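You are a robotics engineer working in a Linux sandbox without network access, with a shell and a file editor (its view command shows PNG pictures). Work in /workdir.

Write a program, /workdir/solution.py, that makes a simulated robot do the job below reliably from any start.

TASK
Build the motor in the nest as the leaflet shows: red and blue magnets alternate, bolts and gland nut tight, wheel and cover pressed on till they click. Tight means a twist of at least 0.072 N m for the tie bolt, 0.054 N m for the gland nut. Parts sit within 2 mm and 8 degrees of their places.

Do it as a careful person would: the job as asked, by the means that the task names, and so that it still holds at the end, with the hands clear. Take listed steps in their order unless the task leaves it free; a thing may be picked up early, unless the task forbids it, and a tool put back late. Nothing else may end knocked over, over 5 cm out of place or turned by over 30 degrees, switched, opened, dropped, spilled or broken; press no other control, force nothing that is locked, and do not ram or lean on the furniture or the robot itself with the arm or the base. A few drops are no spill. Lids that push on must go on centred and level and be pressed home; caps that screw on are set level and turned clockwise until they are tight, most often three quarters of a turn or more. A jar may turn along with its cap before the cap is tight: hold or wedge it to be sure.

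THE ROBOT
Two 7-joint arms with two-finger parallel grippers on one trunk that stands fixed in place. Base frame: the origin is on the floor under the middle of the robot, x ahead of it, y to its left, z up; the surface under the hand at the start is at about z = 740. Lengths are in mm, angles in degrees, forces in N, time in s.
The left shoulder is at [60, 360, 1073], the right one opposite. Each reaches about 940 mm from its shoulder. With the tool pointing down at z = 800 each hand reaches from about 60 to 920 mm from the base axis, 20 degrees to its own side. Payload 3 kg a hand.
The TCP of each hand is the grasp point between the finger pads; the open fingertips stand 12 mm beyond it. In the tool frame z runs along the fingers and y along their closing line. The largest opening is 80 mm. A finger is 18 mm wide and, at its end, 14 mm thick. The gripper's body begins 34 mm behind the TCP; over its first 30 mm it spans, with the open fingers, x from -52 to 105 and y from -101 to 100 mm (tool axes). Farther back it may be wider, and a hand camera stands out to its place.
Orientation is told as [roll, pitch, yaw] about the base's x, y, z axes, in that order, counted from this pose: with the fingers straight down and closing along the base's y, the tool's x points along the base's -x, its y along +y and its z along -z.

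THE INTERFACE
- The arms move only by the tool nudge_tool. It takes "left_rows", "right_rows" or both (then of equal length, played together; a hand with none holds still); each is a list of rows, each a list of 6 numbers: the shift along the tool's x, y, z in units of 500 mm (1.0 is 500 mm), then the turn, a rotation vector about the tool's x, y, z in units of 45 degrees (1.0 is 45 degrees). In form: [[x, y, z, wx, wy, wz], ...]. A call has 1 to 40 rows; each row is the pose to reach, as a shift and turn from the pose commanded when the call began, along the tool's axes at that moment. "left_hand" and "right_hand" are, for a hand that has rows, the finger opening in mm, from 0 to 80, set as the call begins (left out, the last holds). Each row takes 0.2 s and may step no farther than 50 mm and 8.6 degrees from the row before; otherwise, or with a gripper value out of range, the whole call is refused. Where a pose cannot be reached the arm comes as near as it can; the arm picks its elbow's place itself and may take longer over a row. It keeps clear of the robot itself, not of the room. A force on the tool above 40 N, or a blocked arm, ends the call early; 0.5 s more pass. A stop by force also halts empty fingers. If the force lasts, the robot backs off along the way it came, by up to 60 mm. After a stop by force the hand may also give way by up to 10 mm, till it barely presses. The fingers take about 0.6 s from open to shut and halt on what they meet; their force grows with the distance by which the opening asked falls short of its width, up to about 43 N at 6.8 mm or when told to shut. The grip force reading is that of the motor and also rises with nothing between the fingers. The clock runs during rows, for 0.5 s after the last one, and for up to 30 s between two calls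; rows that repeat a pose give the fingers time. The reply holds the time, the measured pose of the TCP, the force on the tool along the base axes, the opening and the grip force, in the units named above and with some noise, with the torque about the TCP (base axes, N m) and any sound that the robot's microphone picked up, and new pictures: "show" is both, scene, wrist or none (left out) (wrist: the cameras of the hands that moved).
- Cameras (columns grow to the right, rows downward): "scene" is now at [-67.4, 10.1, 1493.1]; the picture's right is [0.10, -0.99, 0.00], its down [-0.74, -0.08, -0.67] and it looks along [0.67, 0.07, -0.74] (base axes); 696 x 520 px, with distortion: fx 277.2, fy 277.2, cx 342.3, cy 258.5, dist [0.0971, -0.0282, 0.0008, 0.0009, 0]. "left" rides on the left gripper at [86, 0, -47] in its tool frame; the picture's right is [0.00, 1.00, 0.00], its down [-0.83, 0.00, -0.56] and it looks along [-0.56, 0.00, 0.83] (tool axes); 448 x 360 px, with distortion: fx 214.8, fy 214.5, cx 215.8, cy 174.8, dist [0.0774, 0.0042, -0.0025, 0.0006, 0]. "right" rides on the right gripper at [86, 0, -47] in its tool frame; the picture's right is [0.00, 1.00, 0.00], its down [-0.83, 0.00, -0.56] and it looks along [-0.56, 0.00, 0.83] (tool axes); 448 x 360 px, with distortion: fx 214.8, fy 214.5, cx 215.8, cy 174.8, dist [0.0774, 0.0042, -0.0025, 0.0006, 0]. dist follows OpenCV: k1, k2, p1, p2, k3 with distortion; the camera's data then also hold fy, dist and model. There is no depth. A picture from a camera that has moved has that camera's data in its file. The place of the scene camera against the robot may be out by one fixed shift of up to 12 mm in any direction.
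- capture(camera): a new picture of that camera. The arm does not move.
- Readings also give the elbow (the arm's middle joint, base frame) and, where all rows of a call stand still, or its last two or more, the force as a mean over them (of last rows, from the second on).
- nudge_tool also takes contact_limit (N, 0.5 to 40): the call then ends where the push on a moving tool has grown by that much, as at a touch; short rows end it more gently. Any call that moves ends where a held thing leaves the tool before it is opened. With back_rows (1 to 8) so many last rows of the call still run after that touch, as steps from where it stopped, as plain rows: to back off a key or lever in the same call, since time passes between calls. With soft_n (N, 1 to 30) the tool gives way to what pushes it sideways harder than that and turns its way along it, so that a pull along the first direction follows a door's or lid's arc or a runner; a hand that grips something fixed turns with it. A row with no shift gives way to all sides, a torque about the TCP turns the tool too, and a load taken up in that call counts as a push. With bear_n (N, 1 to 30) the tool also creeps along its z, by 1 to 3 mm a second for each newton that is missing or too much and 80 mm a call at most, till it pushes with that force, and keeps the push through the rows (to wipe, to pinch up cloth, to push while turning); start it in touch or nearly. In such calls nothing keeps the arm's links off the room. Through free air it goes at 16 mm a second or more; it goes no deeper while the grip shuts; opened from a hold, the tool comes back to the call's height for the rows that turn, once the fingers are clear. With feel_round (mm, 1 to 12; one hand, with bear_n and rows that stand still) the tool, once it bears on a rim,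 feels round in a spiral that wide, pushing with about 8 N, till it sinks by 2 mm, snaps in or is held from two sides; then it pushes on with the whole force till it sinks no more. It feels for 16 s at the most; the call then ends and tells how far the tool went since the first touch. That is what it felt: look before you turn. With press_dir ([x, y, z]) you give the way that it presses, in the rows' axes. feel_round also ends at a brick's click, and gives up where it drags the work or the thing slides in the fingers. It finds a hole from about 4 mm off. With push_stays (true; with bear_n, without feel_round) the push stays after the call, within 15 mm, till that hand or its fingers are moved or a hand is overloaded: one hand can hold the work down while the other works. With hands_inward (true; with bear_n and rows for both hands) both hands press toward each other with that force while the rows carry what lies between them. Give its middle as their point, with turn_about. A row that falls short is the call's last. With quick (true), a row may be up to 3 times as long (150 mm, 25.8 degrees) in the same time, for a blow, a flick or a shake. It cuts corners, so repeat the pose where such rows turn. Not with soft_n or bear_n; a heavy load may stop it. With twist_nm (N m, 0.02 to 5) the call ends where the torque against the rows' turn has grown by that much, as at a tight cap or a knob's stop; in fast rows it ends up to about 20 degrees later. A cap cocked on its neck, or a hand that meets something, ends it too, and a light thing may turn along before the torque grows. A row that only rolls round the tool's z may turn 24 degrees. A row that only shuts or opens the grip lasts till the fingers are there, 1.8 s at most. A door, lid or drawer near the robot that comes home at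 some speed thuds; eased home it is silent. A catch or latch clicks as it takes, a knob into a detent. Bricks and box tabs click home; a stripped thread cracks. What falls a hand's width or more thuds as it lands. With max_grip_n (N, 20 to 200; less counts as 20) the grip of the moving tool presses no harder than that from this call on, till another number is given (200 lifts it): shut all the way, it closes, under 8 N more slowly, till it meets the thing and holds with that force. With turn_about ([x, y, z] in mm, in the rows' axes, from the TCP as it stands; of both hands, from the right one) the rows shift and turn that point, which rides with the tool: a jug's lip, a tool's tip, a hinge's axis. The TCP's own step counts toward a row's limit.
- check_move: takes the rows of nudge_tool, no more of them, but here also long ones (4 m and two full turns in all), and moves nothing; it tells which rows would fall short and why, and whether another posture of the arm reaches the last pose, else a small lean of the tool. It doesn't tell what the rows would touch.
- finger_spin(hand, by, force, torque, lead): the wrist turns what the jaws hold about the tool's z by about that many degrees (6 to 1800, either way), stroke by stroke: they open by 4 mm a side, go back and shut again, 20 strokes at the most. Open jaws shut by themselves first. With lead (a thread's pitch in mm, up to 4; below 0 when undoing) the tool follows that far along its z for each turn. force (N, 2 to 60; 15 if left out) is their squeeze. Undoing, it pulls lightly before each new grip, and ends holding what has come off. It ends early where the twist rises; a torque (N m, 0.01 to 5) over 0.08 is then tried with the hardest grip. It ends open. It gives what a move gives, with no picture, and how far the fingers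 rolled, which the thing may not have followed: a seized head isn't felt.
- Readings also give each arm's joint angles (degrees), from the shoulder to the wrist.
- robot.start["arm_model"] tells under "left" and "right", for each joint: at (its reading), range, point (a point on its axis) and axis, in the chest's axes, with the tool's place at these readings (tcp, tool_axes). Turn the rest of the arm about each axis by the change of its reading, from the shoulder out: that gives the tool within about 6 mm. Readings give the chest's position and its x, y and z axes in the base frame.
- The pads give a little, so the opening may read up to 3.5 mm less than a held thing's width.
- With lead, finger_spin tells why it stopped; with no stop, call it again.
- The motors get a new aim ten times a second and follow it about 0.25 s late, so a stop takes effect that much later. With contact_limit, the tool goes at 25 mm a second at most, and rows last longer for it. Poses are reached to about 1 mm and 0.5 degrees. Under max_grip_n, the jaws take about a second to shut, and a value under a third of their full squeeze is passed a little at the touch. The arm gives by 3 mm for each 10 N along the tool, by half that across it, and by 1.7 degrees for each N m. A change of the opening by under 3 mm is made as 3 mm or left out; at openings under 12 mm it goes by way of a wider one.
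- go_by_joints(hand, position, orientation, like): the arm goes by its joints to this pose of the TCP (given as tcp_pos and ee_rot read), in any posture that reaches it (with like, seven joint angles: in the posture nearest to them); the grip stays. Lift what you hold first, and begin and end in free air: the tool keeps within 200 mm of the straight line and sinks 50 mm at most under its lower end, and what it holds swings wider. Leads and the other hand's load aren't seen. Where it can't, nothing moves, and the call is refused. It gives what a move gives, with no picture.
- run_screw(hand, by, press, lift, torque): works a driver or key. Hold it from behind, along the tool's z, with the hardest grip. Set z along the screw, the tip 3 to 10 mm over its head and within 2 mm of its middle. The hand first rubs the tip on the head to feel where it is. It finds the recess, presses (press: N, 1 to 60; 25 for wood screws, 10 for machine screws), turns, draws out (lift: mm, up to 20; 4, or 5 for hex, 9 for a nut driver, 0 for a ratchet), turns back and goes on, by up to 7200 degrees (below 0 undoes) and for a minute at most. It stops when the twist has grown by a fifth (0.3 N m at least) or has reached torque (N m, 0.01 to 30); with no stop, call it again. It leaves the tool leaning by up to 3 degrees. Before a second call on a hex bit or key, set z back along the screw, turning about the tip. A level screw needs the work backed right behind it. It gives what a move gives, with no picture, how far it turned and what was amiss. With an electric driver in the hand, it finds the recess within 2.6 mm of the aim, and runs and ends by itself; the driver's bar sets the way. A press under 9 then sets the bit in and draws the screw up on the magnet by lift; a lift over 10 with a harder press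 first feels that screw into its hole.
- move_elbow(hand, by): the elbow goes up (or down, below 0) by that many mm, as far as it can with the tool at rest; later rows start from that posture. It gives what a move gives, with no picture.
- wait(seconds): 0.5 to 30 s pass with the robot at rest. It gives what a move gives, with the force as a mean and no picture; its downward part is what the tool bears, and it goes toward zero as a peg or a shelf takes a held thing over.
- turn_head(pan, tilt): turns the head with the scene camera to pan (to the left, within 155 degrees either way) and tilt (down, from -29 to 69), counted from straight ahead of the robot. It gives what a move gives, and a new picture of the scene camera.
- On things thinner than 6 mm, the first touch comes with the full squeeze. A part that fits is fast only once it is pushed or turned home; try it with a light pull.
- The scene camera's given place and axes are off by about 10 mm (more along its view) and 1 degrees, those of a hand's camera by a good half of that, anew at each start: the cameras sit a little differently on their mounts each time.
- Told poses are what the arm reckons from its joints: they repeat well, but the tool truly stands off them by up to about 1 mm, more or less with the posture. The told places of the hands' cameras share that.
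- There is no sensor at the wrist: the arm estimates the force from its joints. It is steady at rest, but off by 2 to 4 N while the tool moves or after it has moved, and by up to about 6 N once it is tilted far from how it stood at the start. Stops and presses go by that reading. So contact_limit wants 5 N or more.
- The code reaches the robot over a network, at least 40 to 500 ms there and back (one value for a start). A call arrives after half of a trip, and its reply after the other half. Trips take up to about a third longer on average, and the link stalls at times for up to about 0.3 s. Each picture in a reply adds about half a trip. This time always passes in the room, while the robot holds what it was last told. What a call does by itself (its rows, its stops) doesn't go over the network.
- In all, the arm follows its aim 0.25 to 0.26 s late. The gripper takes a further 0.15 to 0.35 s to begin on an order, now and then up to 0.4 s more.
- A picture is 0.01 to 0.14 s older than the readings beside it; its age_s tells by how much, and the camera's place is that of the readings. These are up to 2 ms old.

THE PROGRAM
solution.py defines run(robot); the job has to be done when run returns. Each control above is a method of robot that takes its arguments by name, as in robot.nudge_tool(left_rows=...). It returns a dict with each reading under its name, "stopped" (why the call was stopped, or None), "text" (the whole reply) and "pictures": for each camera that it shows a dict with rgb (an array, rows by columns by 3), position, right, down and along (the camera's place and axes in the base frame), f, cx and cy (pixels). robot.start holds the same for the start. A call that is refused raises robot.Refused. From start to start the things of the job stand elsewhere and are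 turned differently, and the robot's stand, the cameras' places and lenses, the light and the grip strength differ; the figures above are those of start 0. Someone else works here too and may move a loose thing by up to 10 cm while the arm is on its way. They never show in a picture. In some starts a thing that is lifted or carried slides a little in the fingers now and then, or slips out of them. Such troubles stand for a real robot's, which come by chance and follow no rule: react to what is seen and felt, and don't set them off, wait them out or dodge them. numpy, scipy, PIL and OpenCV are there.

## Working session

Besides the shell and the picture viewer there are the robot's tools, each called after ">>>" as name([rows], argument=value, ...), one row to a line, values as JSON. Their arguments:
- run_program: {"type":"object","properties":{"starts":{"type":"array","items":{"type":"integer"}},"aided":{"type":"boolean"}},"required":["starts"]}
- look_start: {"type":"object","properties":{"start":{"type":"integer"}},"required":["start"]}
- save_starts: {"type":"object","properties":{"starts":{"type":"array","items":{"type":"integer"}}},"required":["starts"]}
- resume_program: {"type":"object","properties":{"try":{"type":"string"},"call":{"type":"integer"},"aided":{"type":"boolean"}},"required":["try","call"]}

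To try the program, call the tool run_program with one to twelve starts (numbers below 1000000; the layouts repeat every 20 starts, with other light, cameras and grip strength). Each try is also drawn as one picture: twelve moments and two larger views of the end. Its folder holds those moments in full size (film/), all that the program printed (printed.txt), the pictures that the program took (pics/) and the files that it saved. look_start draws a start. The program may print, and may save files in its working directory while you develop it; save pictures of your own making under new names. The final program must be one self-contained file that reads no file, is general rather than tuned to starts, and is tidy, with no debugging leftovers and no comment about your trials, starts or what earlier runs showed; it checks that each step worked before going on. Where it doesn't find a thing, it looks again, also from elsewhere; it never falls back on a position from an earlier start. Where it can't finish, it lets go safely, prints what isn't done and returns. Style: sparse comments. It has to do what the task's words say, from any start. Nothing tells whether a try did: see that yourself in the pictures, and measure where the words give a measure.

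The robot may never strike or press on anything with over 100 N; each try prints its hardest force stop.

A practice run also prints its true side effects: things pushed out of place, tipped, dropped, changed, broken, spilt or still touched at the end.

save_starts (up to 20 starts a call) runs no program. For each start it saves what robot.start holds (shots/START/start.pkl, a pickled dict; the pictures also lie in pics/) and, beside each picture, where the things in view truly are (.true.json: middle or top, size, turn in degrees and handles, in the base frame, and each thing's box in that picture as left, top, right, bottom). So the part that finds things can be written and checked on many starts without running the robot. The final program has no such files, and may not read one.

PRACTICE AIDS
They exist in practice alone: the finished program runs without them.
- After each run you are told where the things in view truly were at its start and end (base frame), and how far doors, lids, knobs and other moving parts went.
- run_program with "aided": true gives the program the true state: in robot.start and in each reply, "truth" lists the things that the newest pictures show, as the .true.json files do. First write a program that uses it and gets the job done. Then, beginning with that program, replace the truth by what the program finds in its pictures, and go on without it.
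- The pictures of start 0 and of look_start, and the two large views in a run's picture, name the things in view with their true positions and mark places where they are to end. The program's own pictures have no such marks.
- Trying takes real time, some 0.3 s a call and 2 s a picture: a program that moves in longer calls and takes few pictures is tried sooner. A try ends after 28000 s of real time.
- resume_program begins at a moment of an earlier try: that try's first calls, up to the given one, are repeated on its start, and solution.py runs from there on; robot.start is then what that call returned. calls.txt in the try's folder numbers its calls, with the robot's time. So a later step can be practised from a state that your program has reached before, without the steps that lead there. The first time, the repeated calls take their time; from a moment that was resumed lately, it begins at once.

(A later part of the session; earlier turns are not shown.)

```bash
cd /workdir/dev; cat v5_sight.py
```

```text
# ---------------------------------------------------------------- seeing

LEVELS = (2, 4.5, 7, 10, 14, *range(18, 160, 4))


def attitudes(part, cloud, upright):
    """The turns in which to try the part on a cloud."""
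    period = part.plug[1] if part.plug else part.period
    level = [pose(yaw=a) for a in range(0, period or 1, 10)]
    if upright:
        return level
    offsets = cloud - cloud.mean(0)
    x, y, z = np.linalg.eigh(offsets.T @ offsets)[1][:, -1]
    along, slope = np.degrees(np.arctan2(y, x)), np.degrees(np.arccos(np.clip(z, -1, 1)))
    axes = [(along + a, 90) for a in range(0, 180 if part.flips else 360, 12)] + [(along, slope), (along + 180, 180 - slope)]
    axes += [(a, tilt) for a in range(0, 360, 30) for tilt in ((25, 55) if part.flips else (25, 55, 125, 155))]
    turns = [pose(yaw=a, pitch=tilt) @ pose(yaw=spin) for a, tilt in axes
             for spin in range(0, period or 1, 90 if tilt == 90 or period > 90 else 30)]
    return turns + level + ([] if part.flips else [R @ pose(roll=180) for R in level])


class Sight(Bench):
    def find_nest(self):
        """A first place for the nest, from the pale fixtures on the green mat in the scene camera's picture."""
        g = lattice(450, 6.0)
        tops = np.max([np.where(s.outline.outside(g) < -3, s.z1, 0) for shape in FIXTURES for s in shape.slabs], 0)
        gap = np.min([s.outline.outside(g) for shape in FIXTURES for s in shape.slabs], 0)
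        pale, green = (g + tops[:, None] * UP)[tops > 0][::4], g[(gap > 8) & (gap < 30) & (g[:, 0] < 60)][::8]
        shifts = lattice(260, 5.0) + (640, 50, TABLE)
        for pan, tilt in ((0, 48), (12, 42), (-12, 54)):
            view = View(self.robot.turn_head(pan=pan, tilt=tilt)["pictures"]["scene"])
            red = view.tint[..., 0] - np.median(sample(view.tint[..., 0], view.project(shifts[None, ::7])))
            red, found = np.clip(red / 0.25, 0, 1), []
            for yaw in range(-12, 13, 3):
                on, off = (sample(red, view.project(shifts[:, None] + apply(pose(yaw=yaw), p))).mean(1) for p in (pale, green))
                found.append(((on - off).max(), *shifts[(on - off).argmax()], yaw))
            score, *place = max(found)
            if score > 0.45:
                return pose(*place)
        raise Trouble("the nest is not in sight")

    def find_leaflet(self, views):
        """Its foot is where none of the views shows the mat."""
        step, g = 4.0, lattice(520, 4.0)
        bare = np.zeros(len(g), bool)
        for view in views:
            uv = view.project(apply(self.nest, g))
            mat = np.median(view.tint[view.tint[..., 0] < np.percentile(view.tint[..., 0], 25)], 0)
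            bare |= (np.linalg.norm(sample(view.tint, uv) - mat, axis=-1) < 0.12) & view.within(uv)
        bare = bare.reshape(261, 261).T.astype(np.float32)
        inside, outside = (box(200 + d, 210 + d, 200).rim(12)[0] for d in (-4, 4))
        shifts, found = lattice(200, step)[:, :2] + (220, 0), []
        for yaw in range(-30, 31, 2):
            a, b = (sample(bare, (shifts[:, None] + p[p[:, 0] < 120] @ pose(yaw=yaw)[:2, :2].T) / step + 130).mean(1)
                    for p in (outside, inside))
            found.append(((a - b).max(), *shifts[(a - b).argmax()], 0, yaw))
        score, *place = max(found)
        if score > 0.4:
            self.leaflet = self.nest @ pose(*place)

    def on_bench(self, points):
        x, y, _ = np.moveaxis(apply(inv(self.nest), points), -1, 0)
        return (x > -335) & (x < 400) & (np.abs(y) < 628)

    def strangers(self, view):
        """For each pixel: 1 where something unknown shows, -1 on the bare mat or a bare fixture, 0 where it is not told."""
        fixtures = [(shape, self.nest) for shape in FIXTURES]
        known = view.outline(self.things()[len(FIXTURES):] + view.blockers + self.props(), 2)
        known |= view.outline([(NEST_PLATE, self.nest)], 2) & ~view.outline([(Shape(NEST.slabs[1]), self.nest)], -2)
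        near, within = view.outline(fixtures, 3), view.outline(fixtures, -2) & ~known
        uv = np.mgrid[:view.size[1]:4, :view.size[0]:4][::-1].transpose(1, 2, 0) + 1.5
        known |= ~np.kron(self.on_bench(view.on_level(uv, TABLE)).reshape(uv.shape[:2]), np.ones((4, 4), bool))
        bare = ~known & ~near
        mat = np.median(view.tint[bare], 0) if bare.sum() > 3000 else np.array([-0.25, -0.2])
        pale = np.median(view.tint[within], 0) - mat if within.sum() > 300 else np.array([0.3, -0.07])
        off = view.tint - mat
        off -= (near * np.clip(off @ pale / (pale @ pale), 0, 1.1))[..., None] * pale
        return np.where(known, 0, np.where(np.linalg.norm(off, axis=2) > 0.135, 1, -1)).astype(np.int8)

    def lumps(self, views, centre, span, step, heights):
        """Clouds of points, largest first, at which the views agree that something unknown stands."""
        points = lattice(span, step, heights) + (*centre[:2], TABLE)
        masks = [cv2.dilate(self.strangers(view).astype(np.float32), np.ones((2, 2))) for view in views]

        def votes(q):
            return np.array([sample(mask, uv) * view.within(uv) for mask, view, uv in
                             ((m, v, v.project(q)) for m, v in zip(masks, views))])

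        kept = np.concatenate([(votes(q) > 0.4).sum(0) >= 2 for q in np.array_split(points, 20)]) & self.on_bench(points)
        things = self.things() + self.props()
        for shape, T in things:
            kept[kept] = shape.distance(apply(inv(T), points[kept])) > 1
        q = points[kept]
        vote = votes(q)
        for row, view in zip(vote, views):
            row[row != 0] *= unhidden(q[row != 0], view.camera[:3, 3], things)
        kept[kept] = (vote > 0.4).sum(0) >= 2 + 3 * (vote < -0.6).sum(0)
        side = int(np.sqrt(len(points) / len(heights)))
        labels, count = ndimage.label(kept.reshape(side, side, -1), np.ones((3, 3, 3)))
        clouds = [points[kept][labels.ravel()[kept] == i + 1] for i in range(count)]
        return sorted(clouds, key=len, reverse=True)

    def overview(self, arm, height=300):
        """Pictures of this arm's half of the bench."""
        self.send_home(self.other(arm))
        views = []
        for x, y, turn in ((-200, 130, 0), (-200, 400, 0), (60, 420, 0), (80, 130, 0), (-30, 330, -90), (-30, 250, 90)):
            T = pose(*apply(self.nest, (x, arm.sign * y, height)), turn * arm.sign) @ DOWN
            views.append(self.look(arm, arm.drawn_in(T, 12), 80))
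        return views

    def calibrate(self, arm):
        """Finds how the hand's camera sits, and the nest as this arm sees it; returns an overview."""
        self.send_home(self.other(arm))
        views = []
        for turn, height, ahead, tip in ((0, 230, -60, 0), (0, 160, -15, 0), (95, 160, -15, 0), (-80, 160, -15, 0),
                                         (-80, 175, -15, 20), (-80, 175, -15, -18), (-170, 160, -15, 0), (-170, 215, 20, 0)):
            centre = pose(*self.nest[:2, 3], TABLE + 40, arm.bearing(self.nest) + arm.sign * turn)
            views.append(self.look(arm, arm.drawn_in(centre @ pose(pitch=tip) @ pose(ahead, 0, height - 40) @ DOWN), 80))
            if len(views) == 1 and arm is self.arms[0]:
                self.nest = scan(views, NEST, [self.nest], lattice(66, 2.0), blur=1.6)[0][1]
        marks = np.array([(0, 0, 40), (40, 40, 40), (-40, 40, 40), (0, -40, 40)])
        seen = [view.project(apply(scan([view], NEST, [self.nest], lattice(26, 2.0), blur=1.6)[0][1], marks)) for view in views]
        sigma = np.array([6, 6, 6, 0.8, 0.8, 0.8, 20, 20, 0.7, 3])

        def place(x, view):
            return inv(view.told @ twist(x[:6])) @ self.nest @ pose(*x[6:])

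        def misfit(x):
            return np.concatenate([(v.pixels(apply(place(x, v), marks)) - uv).ravel() / 2 for v, uv in zip(views, seen)]
                                  + [x / sigma])

        first = least_squares(misfit, np.zeros(10), loss="cauchy").x
        first = refine(views, NEST, place, np.zeros(10), sigma / 4, (), (7, 5, 4, 3, 2), first, 0.15).x
        overview = self.overview(arm)
        fit = refine(views + overview, NEST, place, np.zeros(10), sigma / 4, (), (3, 2, 1.5, 1.5), first, 0.15)
        if fit.score < 0.4:
            raise Trouble(f"the {arm.side} camera could not be checked against the nest")
        arm.fix, found = twist(fit.x[:6]), self.nest @ pose(*fit.x[6:])
        if arm is self.arms[0]:
            self.nest = shifted(found, z=TABLE - found[2, 3])
        change = self.nest[:3, 3] - found[:3, 3]
        arm.shift, arm.bias = arm.shift + change, arm.bias - change
        for view in overview:
            view.correct(arm.fix, change)
        return overview

    def look_round(self, point, height, count, *without):
        """Views of the point from up to four sides, by the arm that is best placed."""
        arm = min(self.arms, key=lambda a: np.linalg.norm(a.shoulder - point) + 0.15 * np.linalg.norm(a.tool[:3, 3] - point))
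        self.send_home(self.other(arm))
        facing = arm.bearing(pose(*point))
        return [self.look(arm, self.viewpoint(arm, point, facing + arm.sign * turn, height, 22, *without), 80)
                for turn in ((0, -90, -170, 85) if count < 4 else (85, 0, -90, -170))[:count]]

    def recognise(self, part, views, cloud, upright):
        """The pose at the cloud in which the part matches the views best."""
        centre, others = cloud.mean(0), self.around(cloud.mean(0), part)
        poses = np.array([pose(*centre) @ R @ pose(*-part.shape.middle) for R in attitudes(part, cloud, upright)])
        poses[:, 2, 3] += TABLE - spread(poses, part.shape.points)[..., 2].min(1)
        ups = self.rise(spread(poses, part.shape.skin(6)), -2, 0, part)
        poses = [*poses, *(shifted(T, z=up) for T, up in zip(poses, ups) if up > 1.5)]
        found = [T for _, T in scan(views, part.shape, poses, lattice(24 if upright else 10, 1.5), others)]
        resting = [T for T in found if abs(wrap(tilt_of(T), 90)) < 0.5][:2 if upright else 6]
        fits = [settle(views, part.shape, T, (2, 2, 0.2, 0.6, 0.6, 5), others) for T in resting]
        for T in [] if upright else found[:6]:
            fits.append(settle(views, part.shape, T, (2, 2, 2, 8, 8, 8), others, windows=(5, 4, 3, 2, 1.5, 1.5)))
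            fits[-1].score -= 0.06
        return max(fits, key=lambda fit: fit.score)

    def examine(self, cloud):
        """Views from close by of a thing that may lie anyhow, and its cloud as they show it."""
        for _ in range(2):
            centre = cloud.mean(0)
            views = self.look_round(centre, 150, 3)
            cloud = max(self.lumps(views, centre, 90, 2.5, LEVELS) or [cloud],
                        key=lambda near: np.exp(-np.linalg.norm(near - centre, axis=1) / 15).sum())
            if np.linalg.norm(cloud.mean(0) - centre) < 25:
                break
        return views, cloud

    def identify(self, parts, clouds, views, upright):
        """Looks at one cloud after another till each of the parts has turned up; returns those that have not."""
        fits, best = [], []
        for cloud in clouds:
            try:
                close, cloud = (self.look_round(np.r_[cloud.mean(0)[:2], TABLE + 15], 200, 2), cloud) if upright else self.examine(cloud)
            except Trouble:
                continue
            fits.append([(self.recognise(part, close, cloud, upright), close) for part in parts])
            scores = np.array([[fit.score for fit, _ in row] for row in fits])
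            best = [(parts[j], *fits[i][j]) for i, j in zip(*linear_sum_assignment(scores, True)) if scores[i, j] > 0.42]
            if len(best) == len(parts) and min(fit.score for _, fit, _ in best) > 0.5:
                break
        for part, fit, _ in best:
            part.pose, part.lost = fit.pose, False
        for part, _, close in best:
            if part.plug:
                part.oriented = upright
                part.oriented = self.orient(part, close + views)
        return [part for part in parts if part.pose is None or part.lost]

    def orient(self, part, views):
        """Turns the part's pose to where its white connector shows; false if the views do not tell."""
        middle, period = part.plug
        spot = np.array([(0, y, z) for y in (-4, 0, 4) for z in (-2, 2)]) + middle
        others = [(Shape(part.shape.slabs[0]), part.pose), *self.around(part.middle, part)]
        flips = [np.eye(4), part.flip][:1 + (part.shape is STATOR and not part.oriented)]

        def shine(T):
            rgb = np.vstack([view.colours(apply(T, spot), others, view.image) for view in views])
            return max(1.0, np.median(2 * rgb[:, 0] - rgb[:, 1])) if len(rgb) > 3 else 0.0

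        faces = sorted((max((part.pose @ pose(yaw=turn) @ F for F in flips), key=shine) for turn in range(0, 360, period)), key=shine)
        least, *_, second, first = map(shine, faces)
        sure = first > (1.25 * second + 4 if least else 1.8 * second + 10)
        if sure:
            part.pose = faces[-1]
        return sure

    def redness(self, views, points):
        """Well over 0 where these points look red, well under 0 where they look blue."""
        tints = np.vstack([view.colours(points, (), view.tint) for view in views])
        return float(np.median(tints @ (1, -1))) if len(tints) else 0.0

    def in_slot(self, magnet, views):
        """Whether the magnet's end shows in its colour, flush with the rotor."""
        rotor = self.parts["rotor"].pose
        grey, end = apply(rotor, [(*c, 77.5) for d in (8, 9, 10) for c in corners(d)]), apply(magnet.pose, [(x, 0, 30) for x in range(-3, 4)])
        views = [view for view in views if unhidden(end[3:4], view.camera[:3, 3], [(ROTOR, rotor)])[0]]
        return bool(views) and (self.redness(views, end) - self.redness(views, grey) - 0.05) * magnet.colour > 0.25

    def survey(self):
        self.stand_back()
        self.nest = self.find_nest()
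        views = [view for arm in self.arms for view in self.calibrate(arm)]
        self.find_leaflet(views)
        for part in self.parts.values():
            part.pose = None if part.home is None else self.nest @ part.home
        missing = [part for part in self.parts.values() if part.pose is None]
        for height in (None, 340, 270):
            views = [view for arm in self.arms for view in self.overview(arm, height)] if height else views
            clouds = self.lumps(views, self.nest[:3, 3], 640, 4, (3, 9, 16, 26, 40, 56, 72))[:len(missing) + 5]
            clouds[:len(missing)] = sorted(clouds[:len(missing)], key=lambda cloud: cloud[0, 1])
            missing = self.identify(missing, clouds, views, height != 270)
            if not missing:
                return
        raise Trouble(f"the {missing[0].name} was not found")

    def find(self, part):
        """Looks for a lost part: round where it was last, then all over the bench."""
        last = part.pose
        middle = apply(last, part.shape.middle)
        try:
            views = self.look_round(np.r_[middle[:2], TABLE + 20], 210, 4, part)
            for place in (part.seat, part.home):
                part.pose = last if place is None else self.goal(part) if place is part.seat else self.nest @ place
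                slotted = part.shape is MAGNET and place is part.seat
                if place is not None and np.linalg.norm((part.middle - middle)[:2]) < 70 and (
                        self.in_slot(part, views) if slotted else self.confirm(part, views, 3, 0.5)):
                    part.lost = False
                    return
            for span, step, height in ((150, 2.5, 0), (640, 4, 300), (640, 4, 260)):
                part.pose = None
                if height:
                    views = [view for arm in self.arms for view in self.overview(arm, height)]
                clouds = self.lumps(views, self.nest[:3, 3] if height else middle, span, step,
                                    LEVELS[:5] + LEVELS[5:21:2] if height else LEVELS)
                if not self.identify([part], clouds[:5], views, False):
                    return
        finally:
            part.pose = last if part.lost else part.pose
        raise Trouble(f"the {part.name} was not found")

    def face(self, part):
        """The point of the part to aim the camera at."""
        points = apply(part.pose, part.shape.points)
        return np.r_[part.middle[:2], max(part.middle[2], points[:, 2].max() - 20)]

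    def confirm(self, part, views, span, least=0.3, keep=False):
        """Corrects the part's pose from the views, unless it is to be kept; false if they do not show it within the span."""
        others = self.around(part.middle, part)
        turns = (-6, -3, 0, 3, 6) if part.period and part.shape.radius > 20 and span > 3 else (0,)
        T = scan(views, part.shape, [part.pose @ pose(yaw=a) for a in turns], lattice(span, 1.0), others)[0][1]
        fit = settle(views, part.shape, T, (1.5, 1.5, 0.5, 0.6, 0.6, 3), others, windows=(3, 2, 1.5, 1.5))
        if fit.score > least and not keep:
            part.pose = fit.pose
        return fit.score > least

    def check_grasp(self, arm, view):
        """Corrects the grasp for what the part has moved in the fingers; false if the view does not show it there."""
        shape, pads = arm.part.shape, lattice(8, 4)[:, [0, 2, 1]] + (0, 0, 3.5)

        def fitted(grasp, sigma):
            fit = refine([view], shape, lambda x, _: inv(view.camera) @ view.tool @ twist(x) @ inv(grasp), np.zeros(6), sigma,
                         windows=(3, 2, 1.5, 1.5), slack=0.15)
            fit.pose = grasp @ inv(twist(fit.x))
            return fit

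        best = fitted(arm.grasp, (0.25, 0.3, 1.0, 0.7, 1.2, 0.5))
        turns = [view.tool @ pose(pitch=a) @ inv(arm.grasp) for a in range(-45, 46, 3)]
        slides = np.array([(x, 0, z) for x in range(-8, 9) for z in range(-5, 25)]) @ view.tool[:3, :3].T
        grasps = [inv(T) @ view.tool for _, T in scan([view], shape, turns, slides)[:5]]
        slid = [fitted(G, (1, 0.3, 1, 0.7, 2, 0.5)) for G in grasps if shape.distance(apply(G, pads)).min() < 0.5]
        best = max([fit for fit in slid if fit.score > best.score + 0.12 and fit.count > 0.5 * best.count] + [best],
                   key=lambda fit: fit.score)
        if best.score > 0.25:
            arm.grasp = best.pose
        self.verdict = best, slid
        return best.score > 0.25
```

```bash
cd /workdir/dev; cat v6_plans.py v7_hands.py
```

```text
# ---------------------------------------------------------------- choosing how to take things

@functools.lru_cache(None)
def grasps(part, fine):
    """All tool poses, in the part's frame, at which only the pads touch it; their holds, flaws, and fitness for placing."""
    near, found = HAND_SKIN[np.linalg.norm(HAND_SKIN, axis=1) < 125], []
    upright_only = part.shape in (DRIVER, WHEEL, COVER, NUT)
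    for hold, pitch in itertools.product(part.holds, range(-180, 180, 5 if fine else 10)):
        pads = fingers(round(hold.width + 2.5)).skin(4)
        corner = np.clip(6.5 * np.sin(np.radians(2 * pitch)), -5, 5) * (part.shape.height < 25)
        offs = [(0, corner)]
        if fine:
            offs += [(k * hold.aside, corner) for k in (-1, -0.5, 0.5, 1)] if hold.aside else [(0, x) for x in (-5.5, -3, 3, 5.5)]
        for (aside, along), jaw in itertools.product(offs, hold.jaws or range(0, 360, 10 if fine else 15)):
            G = pose(z=hold.z, yaw=jaw) @ pose(aside, pitch=pitch) @ DOWN @ pose(along, 0, -hold.short)
            if hold.jaws or not jaw:
                free = part.shape.distance(apply(G, pads)).min() > 0.2 and part.shape.distance(apply(G, near)).min() > 3
            if free:
                placing = hold.placing and (not pitch and not along if upright_only else abs(pitch) <= 15 and not aside)
                found.append((G, hold, 0.3 * abs(aside) + 0.8 * abs(along - corner), placing))
    return tuple(np.array(column) for column in zip(*found))


@functools.lru_cache(None)
def touches(gap):
    """Leans of the hand, each with the lowest edge of a fingertip at the origin."""
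    found = []
    for pitch, roll, side in itertools.product(range(-40, 41, 10), range(-30, 31, 10), (-1, 1)):
        R = pose(roll=roll) @ pose(pitch=pitch) @ DOWN
        tip = apply(R, [(x, side * (gap / 2 + y), 12) for x in (-9, 9) for y in (0, 14)])
        if side * roll <= 0:
            found.append(shifted(R, *-tip[tip[:, 2] < tip[:, 2].min() + 0.1].mean(0)))
    return np.array([pose(yaw=yaw) @ T for T in found for yaw in range(0, 360, 15)])


def hand_gap(A, gap_a, poses, gap_b):
    """How much room there is between a hand at A and one at each of the poses; the fingers need less of it."""
    back = inv(A) @ np.asarray(poses)
    tips, body, mine = spread(back, fingers(round(gap_b)).skin(4)), spread(back, HAND_SKIN), fingers(round(gap_a))
    return np.min([mine.distance(tips).min(1) + 5, mine.distance(body).min(1)]
                  + [shape.distance(points).min(1) for shape in (PALM, CUFF) for points in (tips, body)], 0)


class Plan:
    def __init__(self, cost, arm, part_pose, grasp, hold, placing, opening):
        self.cost, self.arm, self.pose, self.grasp, self.hold = cost, arm, part_pose, grasp, hold
        self.placing, self.opening = placing, opening


class Planner(Sight):
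    def guises(self, part):
        """The poses in which the part looks as it does now."""
        P = part.pose
        if not part.period and 6 < tilt_of(P) < 174:
            P = P @ pose(yaw=np.degrees(np.arctan2(P[2, 1], P[2, 0])))
        return [P, P @ part.flip] if part.flips else [P]

    def crowding(self, arm, poses, *without):
        """A cost for poses that bring the hand's body near to things."""
        cost, near = np.zeros(len(poses)), np.arange(len(poses))
        for side, above, price in ((15, 12, 3.0), (8, 5, 4.0), (4, 2.5, np.inf)):
            parts = [i[self.rise(arm.body(poses[i]), side, above, *without) > 0] for i in np.split(near, range(600, len(near), 600))
                     if len(i)]
            near = np.concatenate(parts) if parts else near
            cost[near] += price
        return cost

    def picks(self, part, fine=False):
        """The ways to take the part from where it lies, best first."""
        G, holds, flaws, placing = grasps(part, fine)
        plans = []
        for P, hold in itertools.product(self.guises(part), part.holds):
            T = P @ G
            chosen = np.flatnonzero((holds == hold) & (lean(T) < 43) & (np.abs(T[:, 2, 1]) < 0.45))
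            if not len(chosen):
                continue
            T = T[chosen]
            tips = [self.rise(spread(T, fingers(round(gap)).skin(5)), 0.6, 0.6, part)
                    for gap in (hold.width, hold.girth + 6, hold.girth + 13)]
            palm = self.rise(spread(T, PALM.skin(11)), 5, 2.8, part)
            back = np.max([0 * palm, palm, *tips[:2]], 0) / np.cos(np.radians(lean(T)))
            T[:, :3, 3] -= back[:, None] * T[:, :3, 2]
            roomy = tips[2] < back + 0.1
            base = (0.9 * lean(T) + 2.0 * back + 3.0 * ~roomy + 40 * np.abs(T[:, 2, 1]) + flaws[chosen]
                    + 6.0 * (hold is not part.holds[0]))
            base[hold.short + back > 11.6] = np.inf
            for arm in self.arms:
                cost = base + arm.strain(T)
                ok = np.flatnonzero(np.isfinite(cost))
                cost[ok] += self.crowding(arm, T[ok], part)
                plans += [Plan(cost[i], arm, P, inv(P) @ T[i], hold, placing[chosen[i]], hold.girth + (13 if roomy[i] else 6))
                          for i in ok if np.isfinite(cost[i])]
        return sorted(plans, key=lambda plan: plan.cost)

    def drop(self, part, poses, hold):
        """How far over its seat the part has to be let go to keep the fingertips off the motor."""
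        return np.maximum(0, np.max([self.rise(spread(poses, fingers(round(gap)).skin(5)), 0.2, 0.7, part)
                                     for gap in (hold.width + 1, hold.girth + 6)], 0))

    def placements(self, arm, part, grasp, hold, start):
        """The cost of each way to put the part in with this grasp, and its goal; best first."""
        goals = np.array([self.goal(part) @ pose(yaw=a) for a in range(0, 360, part.period or 15)])
        T = goals @ grasp
        cost = arm.strain(T) + 0.01 * np.abs(arm.swing(T) - arm.swing(start))
        cost[arm.stretch(pose(z=part.entry + 10) @ T) > STRETCH] = np.inf
        ok = np.flatnonzero(np.isfinite(cost))
        if len(ok):
            drop = self.drop(part, T[ok], hold)
            T[ok, 2, 3] += drop
            cost[ok] += np.where(drop > part.loose, np.inf, 0.7 * drop) + self.crowding(arm, T[ok], part)
        return np.sort(cost), goals[np.argsort(cost)]

    def direct_plan(self, part, picks):
        """The best of the picks from which the part can go straight into the motor."""
        best, least, cheapest = None, np.inf, np.inf
        for plan in [p for p in picks if p.placing][:150]:
            if plan.cost + cheapest > least + 3:
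                break
            cost = self.placements(plan.arm, part, plan.grasp, plan.hold, plan.pose @ plan.grasp)[0][0]
            cheapest = min(cheapest, cost)
            if plan.cost + cost < least:
                best, least = plan, plan.cost + cost
        return best

    def takeovers(self, part, grasp, hold):
        """The straight placing grasps that a hand with this grasp leaves room for: (this grasp, theirs, its hold, room)."""
        G, holds, _, placing = grasps(part, False)
        straight = np.flatnonzero(placing & (G[:, 2, 2] < -0.999))
        for mine, i in itertools.product([grasp, part.flip @ grasp][:1 + part.flips], straight):
            room = hand_gap(mine, hold.girth + 7, [G[i] @ pose(z=-d) for d in (0, 15, 40)], holds[i].girth + 13).min()
            if room > 6.5:
                yield mine, G[i], holds[i], room

    def meetings(self, arm, part, grasp, hold):
        """Pairs of this hand's grasp and a plan for the other to take the part over in the air; best first."""
        other, plans = self.other(arm), []
        spots = [(x, y, TABLE + 130) for x in (400, 460, 520) for y in (-70, 0, 70)]
        turns = [pose(yaw=way) @ pose(roll=-arm.sign * tilt) @ pose(yaw=spin) @ DOWN
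                 for way in (-25, 0, 25) for tilt in range(15, 91, 15) for spin in range(0, 360, 15)]
        A = np.array([shifted(R, *spot) for spot in spots for R in turns])
        A = A[np.isfinite(arm.strain(A))]
        for mine, theirs, their_hold, room in self.takeovers(part, grasp, hold):
            B = A @ inv(mine) @ theirs
            cost = (arm.strain(A) + other.strain(B) + other.strain(B @ pose(z=-110)) + (lean(A) ** 2 + 1.5 * lean(B) ** 2) / 1500
                    + 0.5 * max(0, 14 - room) + self.placements(other, part, theirs, their_hold, other.home)[0][0])
            cost[(arm.sign * (arm.wrist(A) - other.wrist(B))[:, 1] < 250) | (lean(B) > 95)] = np.inf
            best = np.argsort(cost)[:60]
            best = best[np.isfinite(cost[best])]
            if len(best):
                load = spread(A[best] @ inv(mine), part.shape.skin(8))
                points = [load, arm.body(A[best]), *(other.body(B[best] @ pose(z=-d)) for d in (0, 55, 110))]
                ups = np.maximum(self.rise(np.concatenate(points, 1), 25, 22, part), TABLE + 45 - load[..., 2].min(1))
                plans += [(mine, Plan(cost[k] + up / 15, other, shifted(A[k] @ inv(mine), z=up), theirs, their_hold, True,
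                                      their_hold.girth + 13)) for k, up in zip(best, ups)]
        return sorted(plans, key=lambda pair: pair[1].cost)

    def drags(self, part):
        """Ways, best first, to draw the part out of a tight spot with a fingertip on its top: (arm, opening, pose, shift)."""
        start, middle, skin = part.pose, part.middle, apply(part.pose, part.shape.skin(4))
        radius = -hull(skin).outside(middle)
        spots = np.array([middle, *(middle + Disc(0.55 * radius).p[::3] @ np.eye(2, 3))])
        spots[:, 2] = [skin[np.linalg.norm((skin - spot)[:, :2], axis=1) < 4, 2].max(initial=middle[2]) for spot in spots]
        height, found = spots[:, 2].max() - skin[:, 2].min(), []

        def free(arm, gap, T, i):
            i = i[np.isfinite(arm.strain(T[i]))]
            i = i[self.rise(spread(T[i], PALM.skin(11)), 4, 2.5, part) <= 0] if len(i) else i
            i = i[self.rise(spread(T[i], fingers(gap).skin(6)), 2, 1, part) <= 0] if len(i) else i
            return i[self.rise(arm.body(T[i]), 4, 2.5, part) <= 0] if len(i) else i

        options = []
        for arm, gap, spot in itertools.product(self.arms, (0, 80), spots):
            T = pose(*spot) @ touches(gap)
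            T = T[free(arm, gap, T, np.arange(len(T)))]
            cost = 0.15 * lean(T) + arm.strain(T) + self.crowding(arm, T, part)
            options += [(arm, gap, spot - middle, T[np.argsort(cost)[:40]], np.sort(cost)[:40])] * bool(len(T))
        for way in Disc(1).p @ np.eye(2, 3):
            alive = [np.arange(len(T)) for _, _, _, T, _ in options]
            for length in range(10, 131, 10):
                alive = [free(arm, gap, pose(*way * length) @ T, i) for (arm, gap, _, T, _), i in zip(options, alive)]
                if not any(map(len, alive)) or self.rise((skin + way * length)[None], 0, -1, part)[0] > 0:
                    break
                if length % 30 == 0 or length == 20:
                    part.pose = shifted(start, *way * length)
                    after = min([plan.cost for plan in self.picks(part)[:1]] + [70 - 0.1 * length - np.sqrt(sum(map(len, alive)))])
                    part.pose = start
                    found += [(after + cost[i[0]] + length / 25 + 3 * max(0, off @ way + 0.6 * height - radius),
                               arm, gap, T[i[0]], way * length) for (arm, gap, off, T, cost), i in zip(options, alive) if len(i)]
        return sorted(found, key=lambda drag: drag[0])


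# ---------------------------------------------------------------- taking things

class Hands(Planner):
    def study(self, arm, part, T):
        """Looks at the part from beside the pose T; false if it has turned out to lie otherwise than was thought."""
        before = part.pose
        self.send_home(self.other(arm))
        if abs(arm.joints[2]) > 70:
            self.send_home(arm)
        view = self.look(arm, self.viewpoint(arm, self.face(part), self.sideways(arm, T), 115, 22, part), 80)
        if not self.confirm(part, [view], 7):
            part.lost = True
            raise Trouble(f"the {part.name} is not where it was")
        if part.home is not None and part.plug:
            self.orient(part, [view])
        moved = untwist(inv(before) @ part.pose)
        return view if np.linalg.norm(moved[:3]) < 3.5 and np.linalg.norm(moved[3:]) < 8 else None

    def pick(self, part, plan):
        """Looks from the side and from just above, then grips the part; false if the plan has to be made anew."""
        arm, part.pose = plan.arm, plan.pose
        side_view = self.study(arm, part, plan.pose @ plan.grasp)
        if side_view is None:
            return False
        T = part.pose @ plan.grasp
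        clear = self.rise(spread([T], fingers(round(plan.opening)).skin(5)), 10, 9)[0]
        view = self.look(arm, arm.drawn_in(shifted(T, z=max(clear, 12)), 0), min(80, plan.opening + 16))
        if not (self.confirm(part, [view], 3, keep=True) and self.confirm(part, [side_view, view], 3)):
            raise Trouble(f"the {part.name} is not where it was")
        T = part.pose @ plan.grasp
        way = unit(UP - T[2, 1] * T[:3, 1])
        arm.move(shifted(T, *way * (arm.target[2, 3] - T[2, 3])), gap=plan.opening, rest=3)
        self.close_on(part, part.pose, plan)
        return True

    def close_on(self, part, at, plan):
        arm, hold, T = plan.arm, plan.hold, at @ plan.grasp
        for _ in range(2):
            arm.move(T, contact_limit=10, rest=2)
            off = untwist(inv(T) @ arm.tool)
            if np.linalg.norm(off[:3]) < 2.5 or np.linalg.norm(arm.force) > 8:
                break
        if np.linalg.norm(off[:3]) > 2.5:
            raise Trouble(f"the fingers were stopped short of the {part.name}")
        arm.grip(0, rest=4)
        if not max(1.0, hold.width - 4) < arm.gap < hold.girth + 2.5:
            arm.grip(hold.girth + 8)
            raise Trouble(f"the {part.name} was not gripped well")
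        arm.part, arm.grasp, arm.hold, part.pose = part, plan.grasp @ twist(off * (1, 0, 1, 0, 1, 0)), hold, None

    def let_go(self, arm, at=None):
        part, arm.part = arm.part, None
        part.pose = arm.load if at is None else at
        for _ in range(3):
            if not arm.grip(arm.hold.girth + 7, rest=4):
                break

    def set_aside(self, arm):
        """Sets the held part down, as flat as the hand can lay it, on a free place that either hand can get at."""
        part, now = arm.part, arm.load
        leans = np.array([pose(pitch=p) @ DOWN for p in np.arange(-44, 44.1, 0.5)])
        lowest = spread(leans @ inv(arm.grasp), part.shape.points)[..., 2].min(1)
        flattest = np.argmin(spread(leans @ inv(arm.grasp), part.shape.middle[None])[:, 0, 2] - lowest)
        tips = apply(leans[flattest], fingers(round(arm.hold.girth + 7)).points)[:, 2].min()
        level = shifted(leans[flattest], z=-lowest[flattest]) @ inv(arm.grasp)
        level, spare = shifted(level, *-apply(level, part.shape.middle)[:2]), max(0, lowest[flattest] - tips + 0.5)
        spots = lattice(420, 20) + (530, self.nest[1, 3], TABLE)
        spots = spots[(spots[:, 0] > 380) & (spots[:, 0] < 720)]
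        rings = [spots[:, None] + Disc(r).p @ np.eye(2, 3) + UP * z
                 for r, z in ((0, 6), (part.shape.radius + 22, 6), (75, 44), (115, 55))]
        spots = spots[self.rise(np.concatenate(rings, 1), 14, 2) <= 0]
        way = np.linalg.norm(spots - now[:3, 3], axis=1) + np.linalg.norm(spots - self.nest[:3, 3], axis=1)
        places = np.array([pose(*spot, yaw) @ level for spot in spots[np.argsort(way)[:25]] for yaw in range(0, 360, 30)])
        T = pose(z=spare) @ places @ arm.grasp
        cost = (np.repeat(np.sort(way)[:25], 12) / 40 + arm.strain(T) + self.crowding(arm, T)
                + 0.02 * np.abs(arm.swing(T) - arm.swing(arm.tool)))
        if not np.isfinite(cost.min()):
            raise Trouble(f"there is no room to set the {part.name} down")
        T = T[cost.argmin()]
        self.travel(arm, shifted(T, z=8), rest=1)
        arm.move(shifted(T, z=-1), contact_limit=7, rest=2)
        self.let_go(arm, places[cost.argmin()])
        part.lost = spare > 4 or flattest in (0, len(leans) - 1)

    def drag(self, part, arm, gap, T, shift):
        """Draws the part over the mat with a fingertip on its top."""
        before = part.middle
        if self.study(arm, part, T) is None:
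            return
        T = shifted(T, *(part.middle - before)[:2])
        self.travel(arm, shifted(T, z=10), rest=1)
        arm.grip(gap, rest=4)
        arm.move(shifted(T, z=-3), contact_limit=6, rest=2)
        T = shifted(T, z=max(arm.tool[2, 3] - T[2, 3], -1) - 2.5)
        arm.move(T, rest=1)
        arm.move(shifted(T, *shift), step=4, rest=2)
        arm.move(shifted(arm.target, z=12), step=4)
        part.pose = shifted(part.pose, *shift)
        view = self.look(arm, self.viewpoint(arm, self.face(part), heading(T), 150, 22, part), 80)
        part.lost = not self.confirm(part, [view], 14, 0.42)

    def hand_over(self, arm):
        """The other hand takes the part over in the air, in a hold from which it can go in; false if it cannot."""
        part, other = arm.part, self.other(arm)
        for grasp, plan in self.meetings(arm, part, arm.grasp, arm.hold)[:60]:
            A, B = plan.pose @ grasp, plan.pose @ plan.grasp
            if (all(a.posture(T) is not None for a, T in ((arm, A), (other, B), (other, B @ pose(z=-110))))
                    and hand_gap(A, arm.gap, self.route(other, B @ pose(z=-110), 80), 80).min() > 25):
                break
        else:
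            return False
        arm.grasp = grasp
        self.travel(arm, A, rest=2)
        try:
            views = [self.look(other, B @ pose(z=-110), 80)]
            other.move(B @ pose(z=-35), step=20, gap=plan.opening, rest=3, show=True)
            views.append(other.view())
            arm.grip(None, rest=1)
            seen = self.sight_held(arm, views)
            other.move(seen @ plan.grasp @ pose(z=-25), rest=2)
            self.close_on(part, seen, plan)
        except Trouble:
            self.back_away(other)
            raise
        self.let_go(arm)
        part.pose = None
        self.back_away(arm)
        return True

    def back_away(self, arm):
        arm.move(arm.target @ pose(z=-40), step=10)
        arm.move(arm.drawn_in(arm.target @ pose(z=-100)))
        self.send_home(arm)

    def sight_held(self, arm, views):
        """The pose of the part in this hand, as the other hand's views show it."""
        shape, hand = arm.part.shape, hand_at(arm.tool, arm.gap)
        turns = [arm.tool @ pose(pitch=a) @ inv(arm.grasp) for a in range(-12, 13, 4)]
        T = scan(views, shape, turns, lattice(5, 1.0, range(-5, 6)), hand)[0][1]
        fits = [settle(views, shape, P, (1.5, 1.5, 1.5, 2, 2, 2), hand) for P in (arm.load, T)]
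        fit = fits[fits[1].score > fits[0].score + 0.04]
        return fit.pose if fit.score > 0.25 else arm.load

    def fetch(self, part):
        """Gets the part into a hand that can put it in, and returns that arm."""
        for turn in range(9):
            if part.lost:
                self.find(part)
            if not part.oriented:
                part.oriented = self.orient(part, self.look_round(part.middle, 150, 4, part))
            picks = self.picks(part)
            plan = self.direct_plan(part, picks)
            if plan is None or plan.cost > 14:
                picks = self.picks(part, True)
                plan = self.direct_plan(part, picks)
            if plan and part.oriented and plan.cost < max(22, picks[0].cost + 6):
                if self.pick(part, plan):
                    return plan.arm
                continue
            cost = picks[0].cost if picks else np.inf
            drags = self.drags(part) if cost > 36 + 4 * turn else []
            if drags and drags[0][0] < cost - 8:
                self.drag(part, *drags[0][1:])
            elif not picks:
                break
            elif part.slender or min(map(tilt_of, self.guises(part))) > 25:
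                plan = next((p for p in picks[:300] if any(self.takeovers(part, p.grasp, p.hold))), picks[0])
                if self.pick(part, plan):
                    arm = self.other(plan.arm) if self.hand_over(plan.arm) else plan.arm
                    if part.oriented and arm is not plan.arm:
                        return arm
                    self.set_aside(arm)
            elif self.pick(part, picks[0]):
                self.set_aside(picks[0].arm)
        raise Trouble(f"no hand can get at the {part.name}")
```

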